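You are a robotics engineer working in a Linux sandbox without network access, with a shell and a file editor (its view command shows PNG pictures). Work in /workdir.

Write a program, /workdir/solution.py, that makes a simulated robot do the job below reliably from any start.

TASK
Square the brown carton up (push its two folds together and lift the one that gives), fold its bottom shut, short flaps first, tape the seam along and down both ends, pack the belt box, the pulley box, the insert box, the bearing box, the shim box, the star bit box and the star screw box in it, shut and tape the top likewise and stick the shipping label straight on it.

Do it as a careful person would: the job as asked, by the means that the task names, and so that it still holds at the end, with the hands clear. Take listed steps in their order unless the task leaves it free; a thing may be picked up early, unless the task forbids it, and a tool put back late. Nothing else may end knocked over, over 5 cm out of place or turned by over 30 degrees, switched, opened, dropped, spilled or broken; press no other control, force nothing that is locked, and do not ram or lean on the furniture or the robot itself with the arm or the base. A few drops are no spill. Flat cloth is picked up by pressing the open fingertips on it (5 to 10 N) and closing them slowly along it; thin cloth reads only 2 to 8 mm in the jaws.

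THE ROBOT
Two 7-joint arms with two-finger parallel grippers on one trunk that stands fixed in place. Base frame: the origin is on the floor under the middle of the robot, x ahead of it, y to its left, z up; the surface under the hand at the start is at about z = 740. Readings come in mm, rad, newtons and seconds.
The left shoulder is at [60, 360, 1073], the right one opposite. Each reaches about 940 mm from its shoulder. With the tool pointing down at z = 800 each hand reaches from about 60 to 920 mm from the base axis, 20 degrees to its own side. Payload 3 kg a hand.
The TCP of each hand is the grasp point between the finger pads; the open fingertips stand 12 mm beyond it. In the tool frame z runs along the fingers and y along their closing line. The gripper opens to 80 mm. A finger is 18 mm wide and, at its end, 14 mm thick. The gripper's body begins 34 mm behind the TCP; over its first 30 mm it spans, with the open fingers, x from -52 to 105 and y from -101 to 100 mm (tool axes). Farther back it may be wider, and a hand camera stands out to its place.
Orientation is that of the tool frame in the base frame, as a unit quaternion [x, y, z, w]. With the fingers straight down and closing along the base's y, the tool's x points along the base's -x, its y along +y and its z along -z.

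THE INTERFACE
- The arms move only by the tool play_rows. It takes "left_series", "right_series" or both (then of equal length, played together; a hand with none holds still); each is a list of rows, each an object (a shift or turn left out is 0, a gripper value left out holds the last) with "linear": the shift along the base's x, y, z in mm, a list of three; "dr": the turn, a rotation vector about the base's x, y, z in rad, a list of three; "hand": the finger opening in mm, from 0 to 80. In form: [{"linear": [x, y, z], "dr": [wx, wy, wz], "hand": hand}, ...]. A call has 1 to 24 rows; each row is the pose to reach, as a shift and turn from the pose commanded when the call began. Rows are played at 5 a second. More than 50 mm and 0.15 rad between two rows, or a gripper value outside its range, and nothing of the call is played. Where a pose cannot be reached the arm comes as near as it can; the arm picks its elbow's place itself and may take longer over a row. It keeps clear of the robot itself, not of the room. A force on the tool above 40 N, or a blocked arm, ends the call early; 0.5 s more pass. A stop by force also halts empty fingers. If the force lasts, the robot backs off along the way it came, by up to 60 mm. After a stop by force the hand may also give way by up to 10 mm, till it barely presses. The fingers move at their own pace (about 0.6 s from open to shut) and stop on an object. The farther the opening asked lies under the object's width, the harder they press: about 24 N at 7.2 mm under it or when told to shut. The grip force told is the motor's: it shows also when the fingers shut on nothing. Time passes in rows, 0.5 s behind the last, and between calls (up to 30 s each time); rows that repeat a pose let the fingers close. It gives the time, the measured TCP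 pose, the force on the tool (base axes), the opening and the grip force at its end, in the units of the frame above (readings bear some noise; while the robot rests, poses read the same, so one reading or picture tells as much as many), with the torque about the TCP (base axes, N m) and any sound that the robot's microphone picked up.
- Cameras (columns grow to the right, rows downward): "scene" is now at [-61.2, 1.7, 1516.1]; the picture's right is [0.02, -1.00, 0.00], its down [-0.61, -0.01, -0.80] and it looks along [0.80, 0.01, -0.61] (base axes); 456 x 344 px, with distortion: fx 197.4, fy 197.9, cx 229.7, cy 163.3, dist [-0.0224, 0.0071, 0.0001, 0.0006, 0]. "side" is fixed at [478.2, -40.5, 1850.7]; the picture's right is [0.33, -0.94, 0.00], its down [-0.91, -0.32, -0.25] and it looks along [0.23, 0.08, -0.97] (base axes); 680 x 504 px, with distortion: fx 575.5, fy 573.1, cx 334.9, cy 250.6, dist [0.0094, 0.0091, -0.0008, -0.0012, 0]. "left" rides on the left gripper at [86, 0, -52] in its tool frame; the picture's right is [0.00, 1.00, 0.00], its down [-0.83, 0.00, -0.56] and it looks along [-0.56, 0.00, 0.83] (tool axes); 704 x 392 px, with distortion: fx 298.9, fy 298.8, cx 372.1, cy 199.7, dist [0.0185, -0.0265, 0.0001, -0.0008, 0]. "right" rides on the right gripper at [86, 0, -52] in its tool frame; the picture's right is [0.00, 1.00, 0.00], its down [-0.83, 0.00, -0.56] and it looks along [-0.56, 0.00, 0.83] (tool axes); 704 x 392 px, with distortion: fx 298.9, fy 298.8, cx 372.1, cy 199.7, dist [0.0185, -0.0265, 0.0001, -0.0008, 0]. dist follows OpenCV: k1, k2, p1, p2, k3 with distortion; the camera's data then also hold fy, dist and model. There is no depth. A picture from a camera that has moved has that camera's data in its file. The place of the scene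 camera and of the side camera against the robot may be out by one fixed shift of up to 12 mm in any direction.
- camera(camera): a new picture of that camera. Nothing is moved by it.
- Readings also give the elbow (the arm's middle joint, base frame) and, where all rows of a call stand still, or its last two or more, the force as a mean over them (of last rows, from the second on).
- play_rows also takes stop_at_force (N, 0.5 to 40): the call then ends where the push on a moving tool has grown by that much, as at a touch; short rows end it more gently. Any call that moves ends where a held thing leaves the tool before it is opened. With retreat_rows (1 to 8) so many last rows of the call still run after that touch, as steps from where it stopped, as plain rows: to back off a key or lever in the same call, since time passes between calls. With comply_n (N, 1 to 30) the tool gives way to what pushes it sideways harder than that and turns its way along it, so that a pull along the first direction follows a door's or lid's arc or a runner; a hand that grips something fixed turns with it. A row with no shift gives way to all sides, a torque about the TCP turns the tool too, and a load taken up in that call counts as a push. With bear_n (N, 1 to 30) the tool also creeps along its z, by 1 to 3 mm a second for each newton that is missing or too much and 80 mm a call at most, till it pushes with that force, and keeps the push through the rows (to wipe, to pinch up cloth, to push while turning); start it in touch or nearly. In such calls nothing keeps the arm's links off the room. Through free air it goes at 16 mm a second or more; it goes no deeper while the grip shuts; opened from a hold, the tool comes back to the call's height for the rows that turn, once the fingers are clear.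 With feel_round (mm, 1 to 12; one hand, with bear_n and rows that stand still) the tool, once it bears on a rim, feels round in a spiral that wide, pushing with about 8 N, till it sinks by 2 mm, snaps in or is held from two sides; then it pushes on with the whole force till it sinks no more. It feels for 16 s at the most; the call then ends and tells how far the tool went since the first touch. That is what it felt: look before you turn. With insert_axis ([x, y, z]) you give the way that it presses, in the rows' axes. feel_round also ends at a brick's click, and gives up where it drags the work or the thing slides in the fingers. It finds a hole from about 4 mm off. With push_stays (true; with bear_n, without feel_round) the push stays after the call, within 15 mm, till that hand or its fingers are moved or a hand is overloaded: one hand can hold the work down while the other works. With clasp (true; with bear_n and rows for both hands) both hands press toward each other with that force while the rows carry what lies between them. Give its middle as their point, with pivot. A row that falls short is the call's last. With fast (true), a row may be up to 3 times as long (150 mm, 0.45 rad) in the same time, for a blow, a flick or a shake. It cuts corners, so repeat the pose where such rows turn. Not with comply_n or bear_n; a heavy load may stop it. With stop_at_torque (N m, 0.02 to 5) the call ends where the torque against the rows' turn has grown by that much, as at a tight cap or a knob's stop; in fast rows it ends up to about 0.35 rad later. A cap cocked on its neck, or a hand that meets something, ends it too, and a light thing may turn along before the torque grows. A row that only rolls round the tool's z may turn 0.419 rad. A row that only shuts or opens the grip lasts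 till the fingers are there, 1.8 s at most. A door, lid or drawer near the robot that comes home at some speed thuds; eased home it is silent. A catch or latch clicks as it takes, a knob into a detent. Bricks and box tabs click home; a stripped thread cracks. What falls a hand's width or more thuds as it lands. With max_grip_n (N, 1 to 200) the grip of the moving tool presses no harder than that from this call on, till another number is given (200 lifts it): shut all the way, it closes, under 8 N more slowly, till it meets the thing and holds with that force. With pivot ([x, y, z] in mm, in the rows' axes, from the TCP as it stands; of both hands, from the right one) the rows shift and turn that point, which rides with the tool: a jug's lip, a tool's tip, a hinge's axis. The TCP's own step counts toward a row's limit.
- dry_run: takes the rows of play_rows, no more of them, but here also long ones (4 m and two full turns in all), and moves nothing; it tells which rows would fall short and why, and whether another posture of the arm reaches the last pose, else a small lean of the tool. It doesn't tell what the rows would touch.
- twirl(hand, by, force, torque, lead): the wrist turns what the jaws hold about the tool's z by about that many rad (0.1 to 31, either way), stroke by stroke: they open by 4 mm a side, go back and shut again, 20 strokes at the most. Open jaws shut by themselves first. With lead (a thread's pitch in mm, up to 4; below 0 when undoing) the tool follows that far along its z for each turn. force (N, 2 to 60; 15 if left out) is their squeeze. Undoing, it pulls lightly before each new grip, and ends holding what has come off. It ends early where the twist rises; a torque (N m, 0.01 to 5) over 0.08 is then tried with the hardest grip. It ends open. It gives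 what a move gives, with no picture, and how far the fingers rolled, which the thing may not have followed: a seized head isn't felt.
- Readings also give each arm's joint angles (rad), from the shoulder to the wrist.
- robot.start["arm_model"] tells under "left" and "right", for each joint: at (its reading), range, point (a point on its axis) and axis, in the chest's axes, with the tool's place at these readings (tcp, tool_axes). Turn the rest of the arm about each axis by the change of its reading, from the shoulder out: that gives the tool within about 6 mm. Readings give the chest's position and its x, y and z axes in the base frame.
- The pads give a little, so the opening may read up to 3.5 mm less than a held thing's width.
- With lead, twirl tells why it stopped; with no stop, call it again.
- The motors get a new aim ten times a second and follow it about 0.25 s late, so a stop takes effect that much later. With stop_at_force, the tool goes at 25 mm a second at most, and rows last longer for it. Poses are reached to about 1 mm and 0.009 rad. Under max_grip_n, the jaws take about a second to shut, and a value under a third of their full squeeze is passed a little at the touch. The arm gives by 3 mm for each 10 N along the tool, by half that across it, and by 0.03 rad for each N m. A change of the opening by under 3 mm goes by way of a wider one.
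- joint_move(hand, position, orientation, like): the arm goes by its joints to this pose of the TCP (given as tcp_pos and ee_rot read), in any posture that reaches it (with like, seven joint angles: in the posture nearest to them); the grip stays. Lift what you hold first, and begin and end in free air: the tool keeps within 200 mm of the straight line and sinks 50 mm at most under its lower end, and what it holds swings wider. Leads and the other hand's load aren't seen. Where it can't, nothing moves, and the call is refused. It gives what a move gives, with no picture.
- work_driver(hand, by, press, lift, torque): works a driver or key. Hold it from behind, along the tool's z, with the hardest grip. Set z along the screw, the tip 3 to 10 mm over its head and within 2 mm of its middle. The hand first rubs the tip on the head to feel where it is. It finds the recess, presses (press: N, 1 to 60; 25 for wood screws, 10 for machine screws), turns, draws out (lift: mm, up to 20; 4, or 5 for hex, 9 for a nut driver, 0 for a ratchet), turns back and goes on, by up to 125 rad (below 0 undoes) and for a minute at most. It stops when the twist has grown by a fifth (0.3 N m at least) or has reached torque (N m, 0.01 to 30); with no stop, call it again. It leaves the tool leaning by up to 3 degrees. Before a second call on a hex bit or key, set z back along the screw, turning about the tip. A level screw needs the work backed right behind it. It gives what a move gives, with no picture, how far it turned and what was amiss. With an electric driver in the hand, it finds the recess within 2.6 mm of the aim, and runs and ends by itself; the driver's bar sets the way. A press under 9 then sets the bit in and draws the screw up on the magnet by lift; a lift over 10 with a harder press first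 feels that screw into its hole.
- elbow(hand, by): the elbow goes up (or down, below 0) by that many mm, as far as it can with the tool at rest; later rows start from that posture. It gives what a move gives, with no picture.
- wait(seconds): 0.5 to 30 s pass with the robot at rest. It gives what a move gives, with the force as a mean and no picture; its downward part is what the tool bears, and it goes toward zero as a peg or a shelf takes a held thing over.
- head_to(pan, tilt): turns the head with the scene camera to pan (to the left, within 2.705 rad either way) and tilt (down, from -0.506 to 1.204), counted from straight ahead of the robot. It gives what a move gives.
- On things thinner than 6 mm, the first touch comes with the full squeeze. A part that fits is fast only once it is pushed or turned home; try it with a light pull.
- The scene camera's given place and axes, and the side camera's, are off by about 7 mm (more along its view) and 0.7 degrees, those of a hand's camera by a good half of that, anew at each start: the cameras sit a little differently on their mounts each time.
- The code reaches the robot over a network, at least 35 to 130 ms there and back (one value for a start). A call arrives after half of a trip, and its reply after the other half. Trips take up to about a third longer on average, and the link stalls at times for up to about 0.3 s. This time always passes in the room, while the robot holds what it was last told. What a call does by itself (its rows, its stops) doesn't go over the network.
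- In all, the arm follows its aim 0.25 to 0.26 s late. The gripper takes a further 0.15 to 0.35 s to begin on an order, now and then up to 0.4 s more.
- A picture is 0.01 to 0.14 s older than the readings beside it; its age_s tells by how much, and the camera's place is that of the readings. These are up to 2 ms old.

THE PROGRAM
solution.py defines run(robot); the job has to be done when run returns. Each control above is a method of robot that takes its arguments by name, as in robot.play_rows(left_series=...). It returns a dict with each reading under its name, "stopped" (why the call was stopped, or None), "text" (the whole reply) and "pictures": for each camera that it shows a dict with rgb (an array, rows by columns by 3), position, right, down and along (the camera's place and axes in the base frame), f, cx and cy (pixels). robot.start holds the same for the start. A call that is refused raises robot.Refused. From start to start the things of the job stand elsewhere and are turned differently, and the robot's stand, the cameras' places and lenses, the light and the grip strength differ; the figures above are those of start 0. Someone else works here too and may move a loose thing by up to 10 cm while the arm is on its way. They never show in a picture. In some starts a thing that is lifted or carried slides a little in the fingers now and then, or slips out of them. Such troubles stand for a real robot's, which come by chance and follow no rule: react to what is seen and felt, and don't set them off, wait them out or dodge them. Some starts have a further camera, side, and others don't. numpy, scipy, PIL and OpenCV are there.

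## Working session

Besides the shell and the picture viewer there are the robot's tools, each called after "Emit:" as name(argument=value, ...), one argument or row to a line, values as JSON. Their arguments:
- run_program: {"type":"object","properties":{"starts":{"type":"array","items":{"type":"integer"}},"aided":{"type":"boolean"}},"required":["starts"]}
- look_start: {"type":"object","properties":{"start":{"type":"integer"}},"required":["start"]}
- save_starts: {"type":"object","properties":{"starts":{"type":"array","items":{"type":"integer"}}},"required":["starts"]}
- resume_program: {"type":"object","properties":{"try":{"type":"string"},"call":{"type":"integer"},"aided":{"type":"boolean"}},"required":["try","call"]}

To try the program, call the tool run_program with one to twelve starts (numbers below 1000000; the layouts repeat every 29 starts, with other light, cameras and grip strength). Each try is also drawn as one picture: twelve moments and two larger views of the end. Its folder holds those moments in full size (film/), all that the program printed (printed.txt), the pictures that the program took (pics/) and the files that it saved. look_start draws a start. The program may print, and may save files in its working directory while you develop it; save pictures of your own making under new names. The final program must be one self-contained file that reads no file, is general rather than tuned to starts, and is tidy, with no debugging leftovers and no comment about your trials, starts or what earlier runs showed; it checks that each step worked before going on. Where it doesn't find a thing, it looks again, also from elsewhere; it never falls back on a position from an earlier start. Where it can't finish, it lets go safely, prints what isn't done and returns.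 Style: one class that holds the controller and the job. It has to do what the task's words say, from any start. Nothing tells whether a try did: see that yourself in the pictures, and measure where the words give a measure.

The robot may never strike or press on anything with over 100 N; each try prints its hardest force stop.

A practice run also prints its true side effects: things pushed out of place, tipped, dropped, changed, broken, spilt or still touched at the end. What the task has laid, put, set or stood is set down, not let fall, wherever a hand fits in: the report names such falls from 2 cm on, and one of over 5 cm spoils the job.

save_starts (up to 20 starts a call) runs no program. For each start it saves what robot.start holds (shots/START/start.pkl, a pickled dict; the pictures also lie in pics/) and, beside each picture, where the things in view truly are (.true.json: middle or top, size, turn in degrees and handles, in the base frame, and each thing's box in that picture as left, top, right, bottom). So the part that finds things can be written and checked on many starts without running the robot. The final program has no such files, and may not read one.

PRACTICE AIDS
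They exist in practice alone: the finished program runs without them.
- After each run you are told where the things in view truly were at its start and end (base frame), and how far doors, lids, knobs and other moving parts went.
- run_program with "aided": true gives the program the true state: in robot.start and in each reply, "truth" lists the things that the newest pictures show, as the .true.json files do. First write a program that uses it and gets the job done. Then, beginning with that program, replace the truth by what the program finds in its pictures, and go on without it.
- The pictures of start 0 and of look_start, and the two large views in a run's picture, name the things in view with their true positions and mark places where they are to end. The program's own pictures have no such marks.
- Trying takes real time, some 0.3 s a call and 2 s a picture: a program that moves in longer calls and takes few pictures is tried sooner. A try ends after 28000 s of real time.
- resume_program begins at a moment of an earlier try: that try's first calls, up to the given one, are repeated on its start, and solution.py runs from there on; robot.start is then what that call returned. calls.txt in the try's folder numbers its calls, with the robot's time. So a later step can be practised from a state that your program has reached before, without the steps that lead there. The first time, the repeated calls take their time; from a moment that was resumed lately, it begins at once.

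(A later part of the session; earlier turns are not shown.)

```bash
cd /workdir; sed -n 420,780p dev/main.py
```

```text
            if 530 < x < 1000 and abs(y) < 650 and np.all(spare > -0.4 * np.sort(size)) and np.all(spare < 50):
                starts = [(x, y, yaw + turn + 90 * (sides[0] < sides[1])) for turn in turns]
                values = self.search([view], [likeness], shape, starts, (8, 8, 16))
                values, match = self.fit([view], [likeness], shape, values, (10, 10, 10))
                if match > needed:
                    best, needed = values, match
        self.score = needed
        return best

    def seek(self, hand, stands, what, find):
        """Looks from one stand after the other till find makes the thing out."""
        for stand in stands:
            self.go(hand, stand)
            found = find(self.look(hand))
            if found is not None:
                return found
        raise RuntimeError("the %s was not found" % what)

    def home_in(self, hand, stands, what, find, grip):
        """Finds a thing, then looks at it from just over its grip till it lies where it was last seen."""
        place = self.seek(hand, stands, what, find)
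        for _ in range(4):
            self.go(hand, (*shifted(grip(place), 130 * Z), 80))
            before, place = place, self.seek(hand, [shifted(grip(place), height * Z) for height in (60, 130)] + stands, what, find)
            if np.linalg.norm(place[:2] - before[:2]) < 12 and abs(wrap(place[2] - before[2], 0, 90)) < 10:
                return place
            self.rise(hand, height=900)
        raise RuntimeError("the %s does not lie still" % what)

    def match_lying(self, views, calibrate=False):
        maps = [colour_map(view, "card") for view in views]
        if self.lying is None:
            grid = np.mgrid[400:1000:5, -500:600:5, TABLE + 10:TABLE + 11][..., 0].transpose(1, 2, 0)
            votes = sum(sample((likeness - 0.5) * view["free"], self.project(view, grid)) for view, likeness in zip(views, maps))
            mask = cv2.morphologyEx((votes > 0).astype(np.uint8), cv2.MORPH_OPEN, np.ones((13, 13)))
            contours = cv2.findContours(mask, cv2.RETR_EXTERNAL, cv2.CHAIN_APPROX_NONE)[0]
            self.require(contours, "the flat carton was not found")
            outline = max(contours, key=cv2.contourArea)[:, 0]
            (x, y), sides, yaw = cv2.minAreaRect(grid[outline[:, 1], outline[:, 0], :2].astype(np.float32))
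            yaw = wrap(yaw if sides[0] > sides[1] else yaw + 90, -90, 180)
            self.lying = np.array([x - HALF_SHORT * cos(yaw), y - HALF_SHORT * sin(yaw), yaw, 2])
        values = self.search(views, maps, lying_shape, [self.lying], (24, 24, 8, 0 if calibrate else 8))
        self.lying, match = self.fit(views, maps, lying_shape, values, (10, 10, 5, 0.3 if calibrate else 5), calibrate)
        return match

    def standing_shape(self, values):
        centre = np.array([values[0], values[1], self.hinge - HALF_WALL + values[8]])
        return carton_shape(centre, rot(Z, values[2]), values[3], values[4:8], 0 if self.hinge == HINGE_INVERTED else 90)

    def match_standing(self, views):
        maps = [colour_map(view, "card") for view in views]
        values = np.r_[self.centre[:2], self.yaw, 90, self.flaps, 0]
        values = self.search(views, maps, self.standing_shape, [values], (24, 24, 8, 0, 0, 0, 0, 0, 0))
        values = self.search(views, maps, self.standing_shape, [values], (8, 8, 4, 4, 32, 32, 32, 32, 0))
        values, match = self.fit(views, maps, self.standing_shape, values, (10, 10, 5, 3, 10, 10, 10, 10, 2))
        if match > 0.45:
            self.set_carton(*values[:3])
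            self.flaps = values[4:8]
        return match

    def find_gun(self, view):
        place = self.spot(view, "red", gun_shape, 780, (130, 24), (0, 180))
        return place if place is not None and abs(wrap(place[2])) < 75 else None

    def find_label(self, view):
        return self.spot(view, "white", lambda values: block_shape(values, *LABEL_SIZE, (LABEL_HEIGHT,)),
                         LABEL_HEIGHT, LABEL_SIZE, (0,))

    def find_box(self, view, colour, size):
        top = TABLE + size[2]
        if colour == "black":
            _, x, y, yaw = self.sharpest_outline(view, size, np.array([750, 300, top]), 300, 2, range(0, 180, 5))
            score, *place = self.sharpest_outline(view, size, np.array([x, y, top]), size[0] // 2 + 8, 0.5, yaw + np.arange(-5, 6))
            return np.array(place) if score > 0.7 else None
        heights = (top,) if colour == "white" else (TABLE, top)
        return self.spot(view, colour, lambda values: block_shape(values, *size[:2], heights), np.mean(heights), size[:2], (0, 45, 90))

    def sharpest_outline(self, view, size, middle, span, pitch, yaws):
        """Score, x, y and yaw of the best dark, printed rectangle near middle: only its edges tell it from a shadow."""
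        layers = np.dstack([np.log(view["hsv"][..., 2] + 0.1), colour_map(view, "black"), view["free"]])
        grid = np.mgrid[-span:span + pitch:pitch, -span:span + pitch:pitch, 0:1][..., 0].transpose(1, 2, 0)
        length, width, stroke = (int(side / pitch) for side in (*size[:2], 7))
        best = (0, 0, 0, 0)
        for yaw in yaws:
            points = middle + grid @ rot(Z, yaw).T
            printed, dark, free = cv2.split(sample(layers, self.project(view, points)))
            plain = cv2.morphologyEx(printed, cv2.MORPH_OPEN, np.ones((stroke | 1, stroke | 1)))
            outline = 0
            for axis, across, window in ((0, length, (width, 1)), (1, width, (1, length))):
                step = np.abs(np.roll(plain, 1, axis) - np.roll(plain, -1, axis)) * (free > 0.99) / pitch
                edge = np.sqrt(np.abs(cv2.blur(step / (step + 0.05), window)))
                outline = outline + np.roll(edge, across // 2, axis) + np.roll(edge, -(across // 2), axis)
            darkness, lettering = (cv2.blur(layer * free, (width, length)) for layer in (dark, printed > plain + 0.25))
            score = (outline / 4) ** 2 * np.minimum(darkness / 0.65, 1) * np.minimum(lettering / 0.12, 1) * (points[..., 0] > 540)
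            peak = np.unravel_index(np.argmax(score), score.shape)
            best = max(best, (score[peak], *points[peak][:2], yaw))
        self.score = best[0]
        return best

    # ----- squaring the carton up -----

    def calibrate(self):
        """Finds the flat carton and, from how it looks from several sides, how the cameras sit on the hands."""
        self.rise(*HANDS, height=1040)
        views = []
        for left, right in (((540, 130, 0), (620, -330, 45)), ((700, 230, -90), (700, -170, 90)),
                            ((740, 170, -170), (640, -250, 90)), ((620, 350, -90), (540, -40, 0)),
                            ((620, 350, -90), (740, -90, 170))):
            self.both([(np.array([x, y, 1020.0]), down(yaw), 80) for x, y, yaw in (left, right)])
            views += [self.look(hand) for hand, stand in zip(HANDS, (left, right)) if abs(stand[1]) < 240]
        self.both([(np.array([640.0, 250 * side, 1020]), down(-90 * side)) for side in (1, -1)])
        self.lying, self.mounts = None, np.zeros((2, 6))
        self.require(self.match_lying(views, calibrate=True) > 0.55, "the flat carton was not made out")

    def watch_lying(self):
        for back in (0, 60):
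            centre = lying_frame(*self.lying)[0]
            self.both([(np.array([centre[0] - back, centre[1] + (170 + back) * side, 1000 + back]), down(-90 * side), 80)
                       for side in (1, -1)])
            if self.match_lying([self.look(hand) for hand in HANDS]) > 0.5:
                return
        self.lying = None
        raise RuntimeError("the lying carton was not made out")

    def drag(self):
        """Slides the flat carton under two fingertips to where its flaps overhang the table's edge."""
        def tips(x, y, yaw, left_height, right_height):
            t = rot(Z, yaw) @ X
            return ((np.array([x, y, left_height]) - 70 * t, down(yaw), 0),
                    (np.array([x, y, right_height]) + 230 * t, down(yaw + 180), 0))

        for _ in range(4):
            self.watch_lying()
            start = self.lying[:3]
            if np.all(np.abs(start - SQUARING_SPOT) < (8, 12, 3)):
                return
            self.both(tips(*start, 850, 850), tips(*start, 775, 775))
            for hand in HANDS:
                self.require(self.go(hand, shifted(self.aim[hand], -25 * Z), step=3, touch=5), "no carton under the finger")
            heights = [self.aim[hand][0][2] - 2.5 for hand in HANDS]
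            self.both(*[tips(*start + share * (SQUARING_SPOT - start), *heights) for share in np.linspace(0, 1, 6)], step=15)
            self.rise(*HANDS, height=850)
            self.lying[:3] = SQUARING_SPOT
        raise RuntimeError("the flat carton does not slide to the table's edge")

    def lift_fold(self):
        """Pushes the two folds together and lifts the right one till the carton stays ajar."""
        x, y, yaw, skew = *self.lying[:3], max(self.lying[3] - 2.5, 2)
        base, t = np.array([x, y, TABLE]), rot(Z, yaw) @ X
        grips = down(yaw, -6), down(yaw + 180, -10)

        def folds(squeeze, angle):
            corners = (base - (HALF_LONG - squeeze) * t + 3 * Z,
                       base + (HALF_LONG + 160 * cos(angle) - squeeze) * t + (1.5 + 160 * sin(angle)) * Z)
            return [(corner - axes @ (-FINGER_HALF_WIDTH, 0, FINGERTIP), axes, 40) for corner, axes in zip(corners, grips)]

        wide = folds(-9, skew)
        self.both(*[[(*shifted(pose, height * Z), 40) for pose in wide] for height in (100, 30)])
        self.require(not self.both([shifted(pose, 4 * Z) for pose in wide], step=8, touch=6), "the fingers met something")
        self.both(wide, step=1)
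        squeeze = 8.0
        for _ in range(4):
            self.both(*[folds(squeeze, skew)] * 3, step=2)
            push = (self.force("right") - self.force("left")) @ t / 2
            squeeze += np.clip((27 - push) / 2.2, -6, 6)
        self.require(push > 18, "the folds were not between the fingers")
        self.both(*[folds(squeeze * share, angle) for angle, share in
                    ((5, 1), (10, 1), (15, 1), (20, 0.9), (30, 0.7), (40, 0.55), (50, 0.45), (55, 0.4)) if angle > skew], step=3)
        self.wait(2)
        self.both(*[folds(squeeze * share, angle) for angle, share in ((45, 0.3), (35, 0.1), (30, -0.5), (28, -1.3))], step=3)
        self.rise(*HANDS, height=900)
        self.lying[3] = 16

    def open_carton(self):
        if self.lying is None:
            self.calibrate()
        self.drag()
        if self.lying[3] < 11:
            self.lift_fold()
            self.watch_lying()
        self.require(self.lying[3] >= 11, "the fold did not rise")

    @staticmethod
    def pinch(centre, axes, skew, bend=0.0):
        """Poses in which the hands hold the two short bottom flaps, bent out by bend."""
        t, s, up = axes.T
        side, out = t * cos(skew) + s * sin(skew), s * cos(skew) - t * sin(skew)
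        poses = []
        for sign in (1, -1):
            inward = -up * cos(bend) - sign * out * sin(bend)
            position = centre + sign * (45 * side - HALF_LONG * t + BOARD / 2 * out) + (HALF_WALL - 3.5) * up - 62 * inward
            poses.append((position, frame(inward * cos(15) + sign * side * sin(15), side)))
        return poses

    def stand_carton(self):
        """Takes the carton by its short flaps, bends its corners past square so that it stays so, and stands it bottom up."""
        if self.attempt:
            self.open_carton()
        centre, axes = lying_frame(*self.lying)
        grip = self.pinch(centre, axes, self.lying[3])
        self.both([(np.array([450.0, 300 * side, 980]), self.aim[hand][1], 18) for hand, side in zip(HANDS, (1, -1))])
        self.swing("left", shifted(backed(grip[0], 50), (-10, 60, 80)), (1.16, 0.79, -0.19, 2.53, -2.37, 1.67, -1.08))
        self.swing("right", shifted(backed(grip[1], 50), (-10, -60, 80)), (0.96, 0.75, -0.05, 2.5, -2.48, 1.56, 1.38))
        self.both([backed(pose, 50) for pose in grip])
        self.require(not self.both(grip, touch=5), "the fingers did not pass over the flaps")
        self.fingers(0, *HANDS)
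        self.require(all(1.5 < self.gap(hand) < 6 for hand in HANDS), "the flaps are not in the fingers")
        self.held = HANDS, []

        def carry(*stages):
            self.both(*[self.pinch(np.array(place, float), rot(Z, yaw) @ rot(Y, pitch) @ np.c_[-Y, Z, -X], skew, bend)
                        for place, pitch, yaw, skew, bend in stages], step=25, turn=4)
            self.require(all(self.gap(hand) > 1.5 for hand in HANDS), "the carton slipped out of the fingers")

        carry(*[((606, 20, height), 0, 0, skew, bend) for skew, height, bend in
                ((25, 790, 0), (40, 820, 5), (60, 845, 10), (90, 850, 10), (110, 850, 5), (137, 850, 0)) if skew > self.lying[3]])
        self.wait(20)
        carry(((606, 20, 850), 0, 0, 110, 5), *[((606 + 0.6 * pitch, 20, 860 + 0.5 * pitch), pitch, 0, 90, 2) for pitch in range(0, 91, 15)])
        carry(((645, 10, 900), 90, 30, 90, 2), ((653, -21, 890), 90, 66, 90, 2), ((653, -21, 880), 90, 66, 90, 2))
        self.both([shifted(self.aim[hand], -20 * Z) for hand in HANDS], touch=3)
        self.fingers(30, *HANDS)
        self.held = None
        self.both([shifted(self.aim[hand], (-10, 0, 60)) for hand in HANDS], step=15)
        self.both(*[((np.array([600.0, 220, 1080]), down(-114)), (np.array([680.0, -200, 1080]), down(yaw))) for yaw in (170, 66)])
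        self.set_carton(653, -21, -24)
        self.watch()

    # ----- flaps -----

    def set_carton(self, x, y, yaw):
        self.centre, self.yaw = np.array([x, y, 0.0]), yaw
        self.t, self.s, _ = rot(Z, yaw).T

    def at(self, along, across, height):
        return self.centre + along * self.t + across * self.s + height * Z

    def watch(self):
        """Measures the standing carton and its flaps from both sides."""
        for along, across in ((0, 155), (-60, 220)):
            self.both([(self.at(along, across * side, self.hinge + 225), down(self.yaw - 90 * side), 80) for side in (1, -1)])
            views = [self.look(hand) for hand in HANDS]
            if self.match_standing(views) > 0.45:
                return views
        raise RuntimeError("the standing carton was not made out")

    def on_flap(self, flap, angle, radius, dip, inside=False):
        """The pose of shut fingers that hold a flap at this angle from its outer face, or from its inner one."""
        inward = (self.t, -self.t, -self.s, self.s)[flap]
        half, height = (HALF_LONG, self.hinge - 3.5) if flap < 2 else (HALF_SHORT, self.hinge)
        hinge = self.at(0, 0, height) - half * inward
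        push, angle = (-inward, -angle) if inside else (inward, angle)
        along, back = push * sin(angle) + Z * cos(angle), Z * sin(angle) - push * cos(angle)
        finger, flank = push * cos(dip) - Z * sin(dip), push * sin(dip) + Z * cos(dip)
        board = 0 if inside else BOARD
        if not inside and dip > 90 + angle:
            tip = hinge + FLAP * along + board * back - FINGER_HALF_WIDTH * flank + (FLAP - radius) * finger
        else:
            tip = hinge + radius * along + board * back + FINGER_HALF_WIDTH * flank * np.clip((angle - dip) / 20, -1, 1)
        return tip - FINGERTIP * finger, frame(finger, -inward), 0

    def over_ends(self):
        """Where the hands pass between the carton's sides and its ends."""
        return ((self.at(-110, 120, self.hinge + 160), down(self.yaw - 45), 0),
                (self.at(90, -120, self.hinge + 160), down(self.yaw + 135), 0))

    def spread_long_flaps(self, limit, seconds):
        def flaps(*angles):
            return [self.on_flap(flap, angle, 62, 90, inside=True) for flap, angle in zip((2, 3), angles)]

        start = np.maximum(self.flaps[2:], 0) + 8
        left, right = flaps(*start)
        self.both(((*shifted(left, 80 * Z + 40 * self.s), 0), (*shifted(right, 80 * Z - 40 * self.s), 0)),
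                  (shifted(left, 40 * Z), shifted(right, 40 * Z)))
        self.require(not self.both((left, right), touch=4), "the fingers did not get inside the long flaps")
        self.both(*[flaps(*angles) for angles in np.linspace(start, (-limit, -limit), 8)], step=8)
        self.wait(seconds)
        self.both(*[flaps(back - limit, back - limit) for back in (20, 40, 50)], step=15)
        self.rise(*HANDS, height=self.hinge + 150)
        self.flaps[2:] = -0.5 * limit

    def spread_short_flaps(self):
        def flaps(near, far):
            return (self.on_flap(0, near, 62, np.interp(near, (-40, 8), (90, 96)), inside=True),
                    self.on_flap(1, far, 62, np.interp(far, (-40, 12), (76, 92)), inside=True))

        start = flaps(*np.maximum(self.flaps[:2], 0) + 12)
        self.both(self.over_ends(), [shifted(pose, 50 * Z) for pose in start])
        self.require(not self.both(start, touch=4), "the fingers did not get inside the short flaps")
        self.both(*[flaps(-near, -far) for near, far in
                    ((0, 0), (15, 14), (30, 24), (45, 30), (60, 34), (75, 37), (90, 39), (100, 40))], step=8)
        self.wait(10)
        self.both(flaps(-80, -25), flaps(-60, -10), flaps(-45, 0), step=15)
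        self.both([shifted(self.aim[hand], 80 * Z) for hand in HANDS], self.over_ends())
        self.flaps[:2] = -59, -19

    def fold_short_flaps(self):
        def flaps(near, far):
            return (self.on_flap(0, near, 58, np.interp(near, (-75, -20, 20, 100), (62, 72, 82, 70))),
                    self.on_flap(1, far, 58, np.interp(far, (-30, 0, 100), (104, 96, 70))))

        start = np.minimum(self.flaps[:2], 0) - (16, 11)
        near, far = flaps(*start)
        self.both(self.over_ends(), (backed(near, 90), shifted(far, 60 * Z)), (near, far))
        self.both(*[flaps(*angles) for angles in np.linspace(start, (100, 100), 12)], step=8)
        self.wait(10)
        self.both(*[flaps(angle, angle) for angle in (80, 60, 40, 30)], step=15)
        self.both([shifted(self.aim[hand], 70 * Z) for hand in HANDS], self.over_ends())
        self.flaps[:2] = 55

    def fold_long_flaps(self):
        """The right hand keeps the short flaps down till the left flap lies on them; then both are creased."""
        def flap(index, angle):
            return self.on_flap(index, angle, np.interp(angle, (0, 60, 95), (58, 46, 41)),
                                np.interp(angle, (-40, 0, 20, 40, 75), (66, 72, 70, 64, 58)))

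        def fold(hand, index, end):
            start = min(self.flaps[index], 0) - 20
            self.go(hand, (*backed(flap(index, start), 105), 0), flap(index, start))
            self.go(hand, *[flap(index, angle) for angle in np.linspace(start, end, 9)], step=8)

        def keeper(height):
            return self.at(0, -50, self.hinge + height), down(self.yaw + 90), 80

        self.both(((self.at(0, 260, self.hinge + 150), down(self.yaw - 90), 0), keeper(130)))
        self.go("right", keeper(70))
        self.go("right", keeper(6), step=8)
        fold("left", 2, 88)
        self.go("left", flap(2, 75))
        self.go("right", keeper(120))
        fold("right", 3, 75)
        self.both((flap(2, 95), flap(3, 95)), step=8)
        self.wait(10)
        self.both(*[(flap(2, angle), flap(3, angle)) for angle in (70, 45, 25)], step=20)
        self.both([shifted(self.aim[hand], (-20, 60 * side, 100)) for hand, side in zip(HANDS, (1, -1))])
        self.flaps[:] = 80, 80, 50, 50

    def shut_short_flaps(self):
        self.watch()
        if max(self.flaps[2:]) > -8:
            self.spread_long_flaps(45, 0.5)
            self.watch()
        self.fold_short_flaps()
        self.watch()
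        self.require(min(self.flaps[:2]) > 20, "a short flap did not stay folded")

    def shut_long_flaps(self):
        self.fold_long_flaps()
        self.watch()
        self.require(min(self.flaps) > 20, "a flap did not stay folded")

    def open_top(self):
        """Bends the top flaps outward, so that the hand can reach in."""
        self.watch()
        if self.flaps[0] > -35:
            self.spread_short_flaps()
            self.watch()
        if max(self.flaps[2:]) > -35:
            self.spread_long_flaps(90, 8)
            self.watch()
        self.require(max(self.flaps[[0, 2, 3]]) < -30, "the top flaps did not stay open")
```

```bash
cd /workdir; sed -n 780,1110p dev/main.py
```

```text
    # ----- tape -----

    def take_gun(self):
        stands = [(np.array(place, float), down(yaw, 20), 70) for place, yaw in
                  (((640, -270, 1000), 0), ((600, -380, 1050), 20), ((620, -200, 1080), -20))]
        self.go("right", (np.array([620.0, -280, TRAVEL]), down(40)))

        def on_handle(place):
            return np.r_[place[:2], 768] + 51 * rot(Z, place[2]) @ X, down(place[2], 10)

        grip = on_handle(self.home_in("right", stands, "tape gun", self.find_gun, on_handle))
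        self.go("right", (*shifted(grip, 50 * Z), 70), shifted(grip, 40 * Z))
        self.require(self.reach("right", grip), "the fingers did not pass round the gun's handle")
        self.fingers(0, "right")
        self.require(19 < self.gap("right") < 25, "the gun's handle is not in the fingers")
        self.gun_seat = rot(Y, -10)
        way = self.gun_way(grip)
        self.held = ("right",), [way[2], way[1], shifted(way[0], 15 * Z), shifted(grip, 15 * Z)]
        self.go("right", *way, step=25)
        self.measure_gun()

    def gun_way(self, grip):
        """From the table to where the gun hangs head down. Its weight would twist it in the pads while it lies flat,
        so its head stays on the table till it is tipped up and on edge."""
        position, axes = grip
        rear, left, _ = (axes @ rot(Y, -10)).T
        tipped = [(position + rise, rot(left, pitch) @ rot(rear, -roll) @ axes)
                  for rise, pitch, roll in (((-15, 0, 122), 28, 40), ((-25, 0, 260), 40, 62))]
        return tipped + [(np.array([700.0, -270, 1140]), self.gun_pose((0, 0), 90)[1])]

    def measure_gun(self):
        """Finds how the gun sits in the fingers: the handle's two edges in the picture meet where it points."""
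        view = self.look("right")
        mask = cv2.morphologyEx((colour_map(view, "handle") > 0.5).astype(np.uint8), cv2.MORPH_OPEN, np.ones((15, 15)))
        _, labels, stats, _ = cv2.connectedComponentsWithStats(mask[20:250])
        self.require(len(stats) > 1 and stats[1:, cv2.CC_STAT_AREA].max() > 10000, "the gun's handle is not before the camera")
        handle = labels == 1 + np.argmax(stats[1:, cv2.CC_STAT_AREA])
        planes = []
        for columns in (np.argmax(handle, axis=1), handle.shape[1] - 1 - np.argmax(handle[:, ::-1], axis=1)):
            edge = np.c_[columns, np.arange(20, 250)].astype(np.float32)
            dx, dy, x, y = cv2.fitLine(edge, cv2.DIST_WELSCH, 0, 0.01, 0.01).ravel()
            planes.append(view["lens"].T @ np.cross((x, y, 1), (dx, dy, 0)))
        rear = self.pose("right")[1].T @ self.camera_pose(view)[1] @ np.cross(*planes)
        rear *= np.sign(rear[0]) / np.linalg.norm(rear)
        self.require(rear[0] > cos(25), "the gun has turned in the fingers")
        self.gun_seat = frame(np.cross(rear, Y) / np.linalg.norm(np.cross(rear, Y)), rear)

    def gun_pose(self, spot, lean):
        """The pose that puts the roller's axle at spot (along the seam, over the shut face), the handle leaning by lean."""
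        axis, side = self.t * cos(lean) - Z * sin(lean), self.t * sin(lean) + Z * cos(lean)
        position = self.at(spot[0], 0, self.face + spot[1]) - self.gun_length * axis + 37 * side
        return position, np.c_[-axis, side, np.cross(side, axis)] @ self.gun_seat.T

    def lead_roller(self, *stages):
        """Leads the roller through stages of (spot, lean) and gives the force on it."""
        poses = [self.gun_pose(*stage) for stage in stages]
        self.go("right", *poses, *poses[-1:] * 3, step=6, turn=4)
        return (self.force("right") - self.gun_load) @ np.c_[self.t, Z]

    def roll(self, spot, facing, force):
        """Rolls on to spot, where the carton faces that way, and corrects the path till the roller bears with this force.

        The gun points at the carton, so that the force does not prise the fingers open."""
        normal = np.array([cos(facing), sin(facing)])
        self.roller = spot, facing
        for _ in range(10):
            felt = self.lead_roller((spot + self.roller_shift - 0.42 * force * normal, 170 - facing))
            excess = felt @ normal - force
            if -0.25 * force < excess < 0.6 * force:
                return
            self.roller_shift += normal * np.clip(0.4 * excess, -3, 4)
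            self.require(np.abs(self.roller_shift).max() < 15, "the roller lost the carton")

    def fingertips(self, along, across, push, tilt):
        """Poses over a spot of the shut face, by height, in which the hand leans away from push."""
        finger = push * sin(tilt) - Z * cos(tilt)
        return lambda height: (self.at(along, across, self.face + height) - FINGERTIP * finger, frame(finger, -push))

    def start_tape(self):
        """Presses the tape's end on the far wall and rolls it up over the edge."""
        self.go("right", self.gun_pose((165, 45), 86), self.gun_pose((142, -37), 77))
        self.measure_gun()
        self.wait(2)
        self.gun_load, self.roller = self.force("right"), ((126, -37), 0)
        self.taping = self.parted = False
        along, seated = 134.0, self.gap("right")
        while not self.taping and along > 100 and self.gap("right") < seated + 3:
            along -= 1.5
            self.require(self.lead_roller(((along, -37), 77))[0] < 12, "the gun met something at the far end")
        self.lead_roller(*[((along - inward, height), lean) for inward, height, lean in
                           ((1, -28, 69), (2, -18, 62), (3, -3, 60), (5, 7, 62), (10, 14, 70), (17, 15, 80))])
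        self.require(self.taping, "the tape did not stick to the far end")
        return along - 17

    def tape_seam(self):
        """Draws tape up the far end, along the seam and down the near end while the left hand keeps the flaps flat."""
        seam = self.fingertips(-20, 0, self.t, 30)
        self.go("left", (*seam(105), 70), seam(55))
        self.go("left", seam(12), (*seam(9), 30), seam(0), step=6)
        self.press("left", 15)
        self.gun_length, self.roller_shift = 179.0, np.zeros(2)
        edge = self.start_tape()
        for along in (edge, edge - 20, 55):
            self.roll((along, 13), 90, 10)
        self.measure_gun()
        self.roll((55, 13), 90, 10)

        side = self.fingertips(0, 64, -self.s, 35)
        self.go("left", seam(30), shifted(seam(55), 100 * self.s - 40 * self.t), (*shifted(side(50), 56 * self.s), 80), side(20))
        self.go("left", side(-1), step=5)
        self.press("left", 15)
        for along, force in ((10, 11), (-40, 11), (-80, 11), (-97, 8)):
            self.roll((along, 13), 90, force)
        self.gun_length, self.roller_shift = self.gun_length + self.roller_shift[1], np.array([-5.0, 0.0])
        self.lead_roller(((-122, 10), 80), ((-131, 6), 35), ((-135, -11), -10))
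        for height in (-11, -11, -26, -42):
            self.roll((-125.5, height), 180, 8)
        self.require(not self.parted, "the tape parted on the way")
        self.cut_tape()

    def cut_tape(self):
        """Tips the blade into the tape where the roller stands, and takes both hands off the carton."""
        spot, facing = self.roller
        spot, normal = spot + self.roller_shift, np.array([cos(facing), sin(facing)])
        if facing == 180:
            self.lead_roller(*[(spot - 2 * normal, lean) for lean in range(-2, 39, 8)])
            for lean, depth in ((44, 3), (50, 4), (55, 4), (58, 6), (61, 9), (63, 11)):
                if self.taping:
                    self.lead_roller((spot - depth * normal, lean))
        self.go("right", shifted(self.aim["right"], 70 * np.c_[self.t, Z] @ normal), step=6)
        self.go("left", shifted(self.aim["left"], (0, 40, 60)), shifted(self.aim["left"], (0, 80, 160)))
        self.go("right", self.gun_pose((spot[0] + 60 * normal[0], 110), 80))
        self.roller, self.taping = None, False

    def seal(self):
        if self.attempt:
            self.watch()
        self.take_gun()
        self.tape_seam()
        self.put_back()
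        self.flaps[:] = 90
        self.watch()
        self.require(min(self.flaps[2:]) > 75, "the tape does not hold the flaps")

    # ----- turning over -----

    def clasp(self, centre, axes, tilt, gap):
        """Poses in which the open fingertips of both hands lie on the long walls."""
        _, s, up = axes.T
        poses = []
        for out in (s, -s):
            finger, flank = -out * cos(tilt) - up * sin(tilt), up * cos(tilt) - out * sin(tilt)
            tip = centre + out * (HALF_SHORT + BOARD + gap) + FINGER_HALF_WIDTH * np.sign(tilt) * (up - flank)
            poses.append((tip - FINGERTIP * finger, frame(finger, -flank), 80))
        return poses

    def squeeze(self):
        line = self.pose("left")[0] - self.pose("right")[0]
        return (self.force("left") - self.force("right")) @ line / np.linalg.norm(line) / 2

    def turn_over(self):
        self.watch()
        centre, axes = self.at(0, 0, self.face - 75), rot(Z, self.yaw)
        wide = self.clasp(centre, axes, 35, 30)
        self.both([shifted(pose, 130 * Z) for pose in wide], wide)
        for gap in range(2, -13, -2):
            self.both(*[self.clasp(centre, axes, 35, gap)] * 3, step=8)
            if self.squeeze() > 8:
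                break
        self.require(self.squeeze() > 8, "the carton is not between the hands")
        self.held = HANDS, []

        def carry(*stages, step=25):
            poses = [self.clasp(np.array(place, float), rot(Z, yaw) @ rot(Y, pitch), tilt, gap) for place, yaw, pitch, tilt in stages]
            self.both(*poses, poses[-1], poses[-1], step=step)
            self.require(self.squeeze() > 3, "the carton slipped from between the hands")

        carry((centre + 30 * Z, self.yaw, 0, 35), ((650, -10, 930), -12, 0, 18), ((610, 0, 950), 0, 0, 0))
        carry(*[((610, 0, 950), 0, pitch, 0) for pitch in (45, 90, 135, 180)])
        carry(((650, -10, 900), -10, 180, -12), ((660, -10, 830), -17, 180, -20))
        carry(((660, -10, TABLE + 75), -17, 180, -20), step=4)
        self.set_carton(660, -10, -17)
        self.both([shifted(self.aim[hand], 25 * side * self.s) for hand, side in zip(HANDS, (1, -1))], step=8)
        self.held = None
        self.both([shifted(self.aim[hand], (-40, 60 * side, 200)) for hand, side in zip(HANDS, (1, -1))],
                  *[self.clasp(np.array([610.0, 0, 1050]), rot(Y, pitch), 0, 90) for pitch in (135, 45, 0)])
        self.hinge, self.face, self.flaps = HINGE_UPRIGHT, FACE_UPRIGHT, np.zeros(4)
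        self.watch()

    # ----- packing -----

    @staticmethod
    def box_grips(place, size, offset, tilt, depth):
        """The grips on a box that the left arm reaches, easiest first: pose, tilt and the width between the fingers."""
        choices = []
        for quarter in range(4):
            yaw, width = wrap(place[2] + 90 * quarter, -90), size[1 - quarter % 2]
            ways = []
            for more, lean in ((0, 0), (0, 8), (0, -8), (8, 0)):
                axes = down(yaw) @ rot(X, lean) @ rot(Y, tilt + more)
                dip = np.abs(axes[2]) @ (FINGER_HALF_WIDTH, width / 2 + 15, FINGERTIP)
                position = np.r_[place[:2], TABLE + max(size[2] - depth, dip + 5)] - offset * down(yaw)[:, 0]
                reach = np.linalg.norm(position - WRIST * axes[:, 2] - LEFT_SHOULDER)
                cost = width + abs(lean) + more + abs(yaw + 90) / 20 + 10 * max(reach - WRIST_REACH, 0)
                ways.append((cost, (position, axes), tilt + more, width))
            if -215 < yaw < 30 and width <= 72:
                choices.append(min(ways, key=lambda way: way[0]))
        choices.sort(key=lambda choice: choice[0])
        return [choice[1:] for choice in choices if choice[0] < choices[0][0] + 100]

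    def pack(self, name, colour, size, across, tilt, depth):
        side = int(np.sign(across))
        if self.attempt:
            self.watch()
        self.go("right", (np.array([560.0, -400, TRAVEL]), down(40)))
        stands = [(np.array(place, float), down(yaw, lean), 80) for place, yaw, lean in
                  (((740, 340, 1030), -90, 25), ((640, 400, 1000), 0, 10), ((700, 200, 1080), -90, 20))]

        def choose(place):
            grips = self.box_grips(place, size, abs(across) - 30, tilt, depth)
            return grips[self.attempt % len(grips)]

        place = self.home_in("left", stands, name, lambda view: self.find_box(view, colour, size), lambda place: choose(place)[0])
        grip, tilt, width = choose(place)
        self.go("left", (*shifted(grip, 50 * Z), min(width + 16, 80)), shifted(grip, 32 * Z), step=10)
        self.require(self.reach("left", grip), "the fingers did not pass round the " + name)
        self.fingers(0, "left")
        self.require(abs(self.gap("left") - width + 1) < 4, "the %s is not in the fingers" % name)
        self.held = ("left",), [shifted(grip, (-20, 0, 230)), shifted(grip, 20 * Z)]

        def inside(height):
            return self.at(0, 30 * side, height), down(self.yaw - 90 * side, tilt)

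        midway = np.array([630.0, 150, 990]), down(-90 if side > 0 else -30, tilt)
        level = self.stacks[side] + grip[0][2] - TABLE
        self.go("left", shifted(grip, (-20, 0, 200)), midway, inside(980), inside(900))
        self.require(not self.go("left", inside(level + 15), touch=3), "the %s met something on its way in" % name)
        self.require(self.go("left", inside(level - 35), step=3, touch=2), "the %s found nothing to stand on" % name)
        self.require(abs(self.gap("left") - width + 1) < 4, "the %s slipped out of the fingers" % name)
        self.stacks[side] += size[2] + min(self.aim["left"][0][2] - level, 0)
        self.fingers(min(width + 16, 80), "left")
        self.held = None
        self.go("left", inside(980), midway)

    # ----- label -----

    def stick_label(self):
        """Takes the label by its overhanging end and lays it, far end first, along the right flap."""
        stands = [(np.array(place, float), down(yaw, 20), 54) for place, yaw in
                  (((760, -350, 1030), 90), ((680, -400, 1030), 0), ((640, -300, 1100), 0))]
        x, y, yaw = self.seek("right", stands, "shipping label", self.find_label)
        ahead, left, _ = rot(Z, wrap(yaw, 0, 180)).T
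        finger = ahead * cos(38) - Z * sin(38)
        grip = np.array([x, y, LABEL_HEIGHT + 1]) - 19 * ahead - 33 * finger, frame(finger, -left)
        self.go("right", (grip[0] - 120 * ahead + 165 * Z, down(wrap(yaw, 0, 180) + 90), 54),
                shifted(grip, 65 * Z - 80 * ahead), shifted(grip, -40 * ahead))
        self.go("right", grip, step=8)
        self.fingers(0, "right")
        self.go("right", shifted(grip, 85 * Z - 50 * ahead), step=8)

        def laying(dip, height):
            finger = self.t * cos(dip) - Z * sin(dip)
            return self.at(52 - np.sqrt(76 ** 2 - height ** 2), -38, self.face + 3 + height) - 33 * finger, frame(finger, -self.s)

        self.go("right", (np.array([660.0, -250, 1000]), grip[1]), shifted(laying(35, 54), 50 * Z))
        side = self.fingertips(30, 66, -self.s, 50)
        self.go("left", (*shifted(side(120), 150 * self.s), 60), side(33))
        self.go("left", side(8), step=5)
        self.press("left", 12)
        self.go("right", *[laying(*stage) for stage in ((35, 54), (38, 45), (45, 35), (52, 22), (60, 10), (65, 2))], step=4, turn=3)
        self.fingers(16, "right")
        self.go("right", shifted(backed(self.aim["right"], 50), -15 * self.t), step=5)
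        self.go("left", shifted(self.aim["left"], 60 * Z + 40 * self.s), shifted(self.aim["left"], 160 * Z + 100 * self.s))
        for along in (38, 0, -38):
            tips = self.at(along, -38, self.face + FINGERTIP), down(self.yaw + 90)
            self.go("right", (*shifted(tips, 30 * Z), 0), shifted(tips, 2 * Z))
            self.press("right", 8)
            self.go("right", shifted(tips, 30 * Z))
        self.rise("right", height=1000)
        self.watch()

    # ----- the job -----

    def let_go(self):
        """Sets down whatever is held and lifts the hands clear."""
        if self.roller:
            self.cut_tape()
        if self.held:
            self.put_back()
        for hand in HANDS:
            if self.reading[hand + "_gripper_force"] > 3 and self.gap(hand) > 0.15:
                self.fingers(min(self.gap(hand) + 16, 80), hand)
        self.both([shifted(backed(self.aim[hand], 20), 20 * Z) for hand in HANDS], step=10)
        self.rise(*HANDS)

    def steps(self):
        shut = [("short flaps", self.shut_short_flaps), ("long flaps", self.shut_long_flaps), ("tape", self.seal)]
        return ([("opening the flat carton", self.open_carton), ("squaring the carton up", self.stand_carton)]
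                + [("the bottom's " + name, step) for name, step in shut]
                + [("turning the carton over", self.turn_over), ("opening the top", self.open_top)]
                + [("packing the " + box[0], lambda box=box: self.pack(*box)) for box in BOXES]
                + [("the top's " + name, step) for name, step in shut]
                + [("the label", self.stick_label)])

    def persist(self, step):
        """Tries a step up to four times, letting go in between; gives what went wrong if it never worked."""
        troubles = RuntimeError, self.robot.Refused
        for self.attempt in range(4):
            try:
                return step()
            except troubles as error:
                problem = error
            try:
                self.let_go()
            except troubles:
                break
        return problem

    def work(self):
        steps = self.steps()
        for index, (_, step) in enumerate(steps):
            problem = self.persist(step)
            if problem:
                print("Stopped: %s. Not done: %s." % (problem, ", ".join(name for name, _ in steps[index:])))
                return
        print("The carton is packed, taped and labelled.")


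def run(robot):
    Packer(robot).work()
```

```bash
cd /workdir; cat dev/mk.py; cat dev/tail.py; cat dev/x4.py; cat dev/off.py; cat dev/lg.py; ls; ls runs 2>/dev/null | tail -20
```

```text
"""mk.py [truth] [quiet] [first=RUN:STEP] [last=N] [final] [extra=file]"""
import sys,glob,pickle,re
a=dict((x.split('=')+[1])[:2] for x in sys.argv[1:])
open('/workdir/solution.py','w').write('def run(robot): pass\n')
src=open('/workdir/dev/main.py').read()
if 'final' not in a:
    st=b''; first=0; base=0
    if 'first' in a:
        *r,first=map(int,a['first'].split(':')); d=glob.glob('/workdir/runs/%03d_start%s'%(r[0],r[1] if r[1:] else '*'))[0]
        st=open(d+'/state%02d.pkl'%first,'rb').read()
        base=int(re.search(r'(?<!\d)%d@(\d+)'%first,open(d+'/printed.txt').read()).group(1)); print('resume',d.split('/')[-1],base)
    src+='\nUSE_TRUTH=%s; VERBOSE=%s; FIRST=%d; LAST=%d; BASE=%d; STATE=%r\n'%('truth' in a,'quiet' not in a,first,int(a.get('last',99)),base,st)+open('/workdir/dev/tail.py').read()
    if 'extra' in a: src+=open(a['extra']).read()
open('/workdir/solution.py','w').write(src); compile(src,'s','exec')


# ---------------- development tail ----------------
import pickle, time, traceback
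np.set_printoptions(precision=1, suppress=True, linewidth=200)
class Proxy:
    def __init__(s, r): s.r = r; s.start = r.start; s.Refused = r.Refused; s.n = 0; s.truth = {}; s.last = None; s.log = open('log.txt', 'w')
    def __getattr__(s, k):
        def f(**a):
            o = getattr(s.r, k)(**a); s.n += 1
            if k == 'camera':
                s.last = o['pictures'][a['camera']]; s.truth.update({t['name']: t for t in o.get('truth', [])}); s.now = {t['name']: t for t in o.get('truth', [])}
            else:
                ex = [l for l in o['text'].split('\n') if not l.startswith(('t:', 'left_', 'right_', 'chest', 'head', 'left joints', 'right joints', 'stops so far', 'hardest press'))]
                import inspect
                fr = [x for x in inspect.stack(0) if x.function not in ('f', 'play', 'move', 'go', 'both', 'fingers', 'wait', 'rise', 'carry', 'swing', 'lead_roller')][0]
                s.log.write('%d %s:%d t%.0f ' % (s.n + BASE, fr.function, fr.lineno, o['t']) + ' | '.join('%s F%s g%.1f' % (np.array(o[h + '_tcp_pos']), np.array(o.get(h + '_mean force', o[h + '_contact_force'])), o[h + '_finger_gap']) for h in HANDS) + ' Tz%.2f %s\n' % ((np.array(o['right_torque']) @ Rotation.from_quat(o['right_ee_rot']).as_matrix())[2], ex or '')); s.log.flush()
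                ex = [l for l in ex if not l.startswith(('heard: rip', 'heard: snap')) and not ('stop_at_force' in a and l.startswith('stopped'))]
                if ex: print('  #%d %s:%d' % (s.n + BASE, fr.function, fr.lineno), str(ex)[:260])
            return o
        return f
class Dev(Packer):
    k = 0
    def look(s, hand):
        v = super().look(hand); s.k += 1; v['k'] = s.k
        pickle.dump(dict(picture=s.robot.last, hand=hand, pose=s.pose(hand), gap=s.gap(hand), truth=s.robot.now, white=dict(s.white), mounts=s.mounts, stage=s.stage,
                         state=dict(lying=s.lying, centre=s.centre, yaw=s.yaw, flaps=s.flaps.copy(), hinge=s.hinge, face=s.face)), open('v%03d.pkl' % s.k, 'wb'))
        return v
    def true(s):
        if not s.robot.truth: return {}
        s.robot.truth = {}
        s.robot.camera(camera='side'); return s.robot.truth
    def say(s, *a):
        if VERBOSE: print(*a)
        print(*a, file=s.robot.log)
    def match_lying(s, views, calibrate=False):
        m = super().match_lying(views, calibrate); T = s.true(); k = T.get('brown carton inside'); e = ''
        if k:
            w = T.get('brown carton left wall') or T.get('brown carton right wall'); c = T.get('brown carton')
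            p = c['centre'][:2] if c else np.array(k['top'][:2]) + 45 * np.array([-sin(k['yaw']), cos(k['yaw'])])
            tr = np.r_[p, k['yaw'], w['now']]; e = 'err %s' % (s.lying - tr)
            if USE_TRUTH: s.lying = tr; m = 1 + m
        s.say('  lying v%d' % views[-1]['k'], s.lying, e, 'm%.2f' % m, s.mounts.ravel() if calibrate else ''); return m
    def match_standing(s, views):
        m = super().match_standing(views); T = s.true(); k = T.get('brown carton inside'); e = ''
        if k:
            end = 'bottom' if s.hinge == HINGE_INVERTED else 'top'
            fl = [T.get('brown carton %s %s flap' % (n, end), {}).get('now', np.nan) for n in (('left', 'right', 'back', 'front') if end == 'bottom' else ('right', 'left', 'back', 'front'))]
            tr = np.r_[k['top'][:2], wrap(k['yaw'], -10, 180)]; e = 'err %s true %s' % (np.r_[s.centre[:2], s.yaw] - tr, np.array(fl))
            if USE_TRUTH: s.set_carton(*tr); s.flaps = np.where(np.isnan(fl), s.flaps, fl); m = 1 + m
        s.say('  stand v%d' % views[-1]['k'], np.r_[s.centre[:2], s.yaw], s.flaps, e, 'm%.2f' % m); return m
    def cmp(s, name, r, views, conv, period):
        k = s.robot.truth.get(name); e = ''
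        if k:
            tr = conv(k); e = 'err %s' % (None if r is None else np.r_[r[:2] - tr[:2], wrap(r[2] - tr[2], 0, period)])
            if USE_TRUTH: r = tr
        s.say('  %s v%d' % (name, views['k']), r, e, 'm%.2f' % s.score); return r
    def find_gun(s, views):
        return s.cmp('red tape gun', super().find_gun(views), views, lambda k: np.r_[np.array(k['centre'][:2]) + (rot(Z, k['yaw'] - 2) @ (-87, -20.3, 0))[:2], k['yaw']], 360)
    def find_label(s, views):
        return s.cmp('shipping label', super().find_label(views), views, lambda k: np.r_[k['centre'][:2], k['yaw'] + 90], 180)
    def find_box(s, views, colour, size, *a):
        return s.cmp([b[0] for b in BOXES if b[1] == colour][0], super().find_box(views, colour, size, *a), views, lambda k: np.r_[k['centre'][:2], k['yaw']], 90 if size[0] == size[1] else 180)
    def measure_gun(s):
        super().measure_gun(); r=s.gun_seat[:,0]; k=s.true().get('red tape gun')
        s.say('  seat droop %.1f twist %.1f'%(10-np.degrees(np.arcsin(r[2])),np.degrees(np.arcsin(r[1]))), (np.array(k['centre'])-s.pose('right')[0])@s.pose('right')[1]@s.gun_seat if k else '')
    def steps(s):
        def wrapped(i, name, step):
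            def f():
                s.stage = i
                if s.attempt: print('again', end=' '); print('== again', file=s.robot.log)
                st = {k: v for k, v in vars(s).items() if k not in ('robot', 'reading')}
                if not s.attempt: pickle.dump(st, open('state%02d.pkl' % i, 'wb'))
                print('%d@%d' % (i, s.robot.n + BASE), end='\n' if VERBOSE else ' '); print('== %d %s' % (i, name), file=s.robot.log)
                try: step()
                except Exception as e:
                    print('FAIL', name, repr(e), [(x.name, x.lineno) for x in traceback.extract_tb(e.__traceback__)][1:-1], '#%d' % (s.robot.n + BASE)); raise
            return name, f
        return [wrapped(i, *x) for i, x in enumerate(super().steps()) if FIRST <= i <= LAST]
def run(robot):
    p = Dev(Proxy(robot))
    if STATE: vars(p).update(pickle.loads(STATE))
    p.attempt = 0
    p.work()
    pickle.dump({k: v for k, v in vars(p).items() if k not in ('robot', 'reading')}, open('state%02d.pkl' % (LAST + 1), 'wb')); print('%d@%d' % (LAST + 1, p.robot.n + BASE))

from PIL import Image
class Lab(Dev):
    ims=[]
    def shot(s):
        s.ims.append(s.robot.camera(camera='left')['pictures']['left']['rgb'][100:330,220:520].repeat(3,0).repeat(3,1)[::2,::2]); 
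        k=s.robot.truth.get('shipping label'); print(len(s.ims),k and ((np.array(k['centre'])-s.at(0,0,s.face))@rot(Z,s.yaw),k['size'],k.get('tilt')),s.gap('right'),s.force('right'))
    def go(s,hand,*g,**o):
        if hand=='left' and s.on: return False
        r=super().go(hand,*g,**o)
        if s.on and (s.pose('right')[0][1]>-150): s.shot()
        return r
    def press(s,hand,f):
        if hand=='right': raise KeyError
def run(robot):
    p = Lab(Proxy(robot)); p.stage=17; p.on=False
    p.calibrate(); c,a=lying_frame(*p.lying); w=c+a@(60,0,0)
    p.set_carton(w[0],w[1]+38,-10); p.face=752
    p.rise(*HANDS,height=1000)
    p.go('left',(p.at(-10,190,800),down(p.yaw-90,45),80)); p.on=True
    try: p.stick_label()
    except Exception as e: print(repr(e))
    ims=p.ims+[p.ims[0]*0]*(-len(p.ims)%3)
    Image.fromarray(np.vstack([np.hstack(ims[i:i+3]) for i in range(0,len(ims),3)]).astype('uint8')).save('m.png')
import sys,pickle,glob,types
sys.path.insert(0,'/workdir/dev')
from main import *
import main
np.set_printoptions(precision=1,suppress=True,linewidth=200)
def load(run,*ks,p=None):
    d=glob.glob('/workdir/runs/%03d_*'%run)[0] if isinstance(run,int) else run; vs=[]
    for k in ks:
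        D=pickle.load(open(d+'/v%03d.pkl'%k,'rb'))
        if p is None:
            p=Packer.__new__(Packer); p.mounts=D['mounts']; p.white=dict(D['white']) if 'white' in D else {h:128*np.exp(t) for h,t in D['tint'].items()}; vars(p).update(D['state']); p.set_carton(*p.centre[:2],p.yaw)
        v=p.develop(D['picture'],D['hand'],D['pose'],D['gap']); v['D']=D; vs.append(v)
    return p,vs
def draw(p,v,bodies,colour=None,scale=2,crop=True,pad=40):
    P=v['D']['picture']; im=cv2.undistort(P['rgb'],v['lens'],np.array(P['dist']))[:,:,::-1].copy()
    if colour: im=np.hstack([im,np.repeat((colour_map(v,colour)*200*(0.4+0.6*v['free']))[...,None],3,2).astype(np.uint8)])
    im=cv2.resize(im,None,fx=scale,fy=scale,interpolation=cv2.INTER_CUBIC); W=704*scale; parts=[im[:,:W].copy()]+([im[:,W:].copy()] if colour else [])
    if bodies is not None:
        o=(p.project(v,bodies)+0.5)*scale-0.5
        for q in parts:
            for c in o: cv2.polylines(q,[cv2.convexHull(np.round(np.clip(c,-5000,5000)*16).astype(np.int32))],True,(255,255,0),1,cv2.LINE_AA,shift=4)
        if crop:
            a=np.maximum(o.reshape(-1,2).min(0)-pad*scale,0).astype(int); b=(o.reshape(-1,2).max(0)+pad*scale).astype(int); parts=[q[a[1]:b[1],a[0]:b[0]] for q in parts]
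    return np.hstack(parts)
def show(ims,cols=1,f='/workdir/tmp/m.png'):
    w=max(i.shape[1] for i in ims); rows=[]
    for r in range(0,len(ims),cols):
        h=max(i.shape[0] for i in ims[r:r+cols]); R=np.zeros((h,w*cols,3),np.uint8)
        for j,i in enumerate(ims[r:r+cols]): R[:i.shape[0],j*w:j*w+i.shape[1]]=i
        rows.append(R)
    cv2.imwrite(f,np.vstack(rows))
import sys,glob,re
r=sys.argv[1].split(':'); d=glob.glob('/workdir/runs/%03d_start%s'%(int(r[0]),r[1] if r[1:] else '*'))[0]; pat=sys.argv[2]; hand=sys.argv[3] if len(sys.argv)>3 else 'b'
for l in open(d+'/log.txt'):
    if re.search(pat,l):
        l=re.sub(r'\[ +','[',re.sub(r' +',' ',l.rstrip()))
        if '|' in l:
            a,b=l.split('|',1); i=a.index('[')
            l={'r':a[:i]+b,'l':a+(b[b.index("['"):] if "['" in b else ''),'b':l}[hand]
        print(l[:190])
dev
pics
runs
shots
solution.py
start0
tmp
070_start7
071_start7
072_start7
073_start7
074_start7
075_start7
076_start1
076_start2
076_start3
076_start4
077_start1
077_start2
077_start3
077_start4
078_start4
079_start4
080_start4
081_start1
082_start1
083_start1
```

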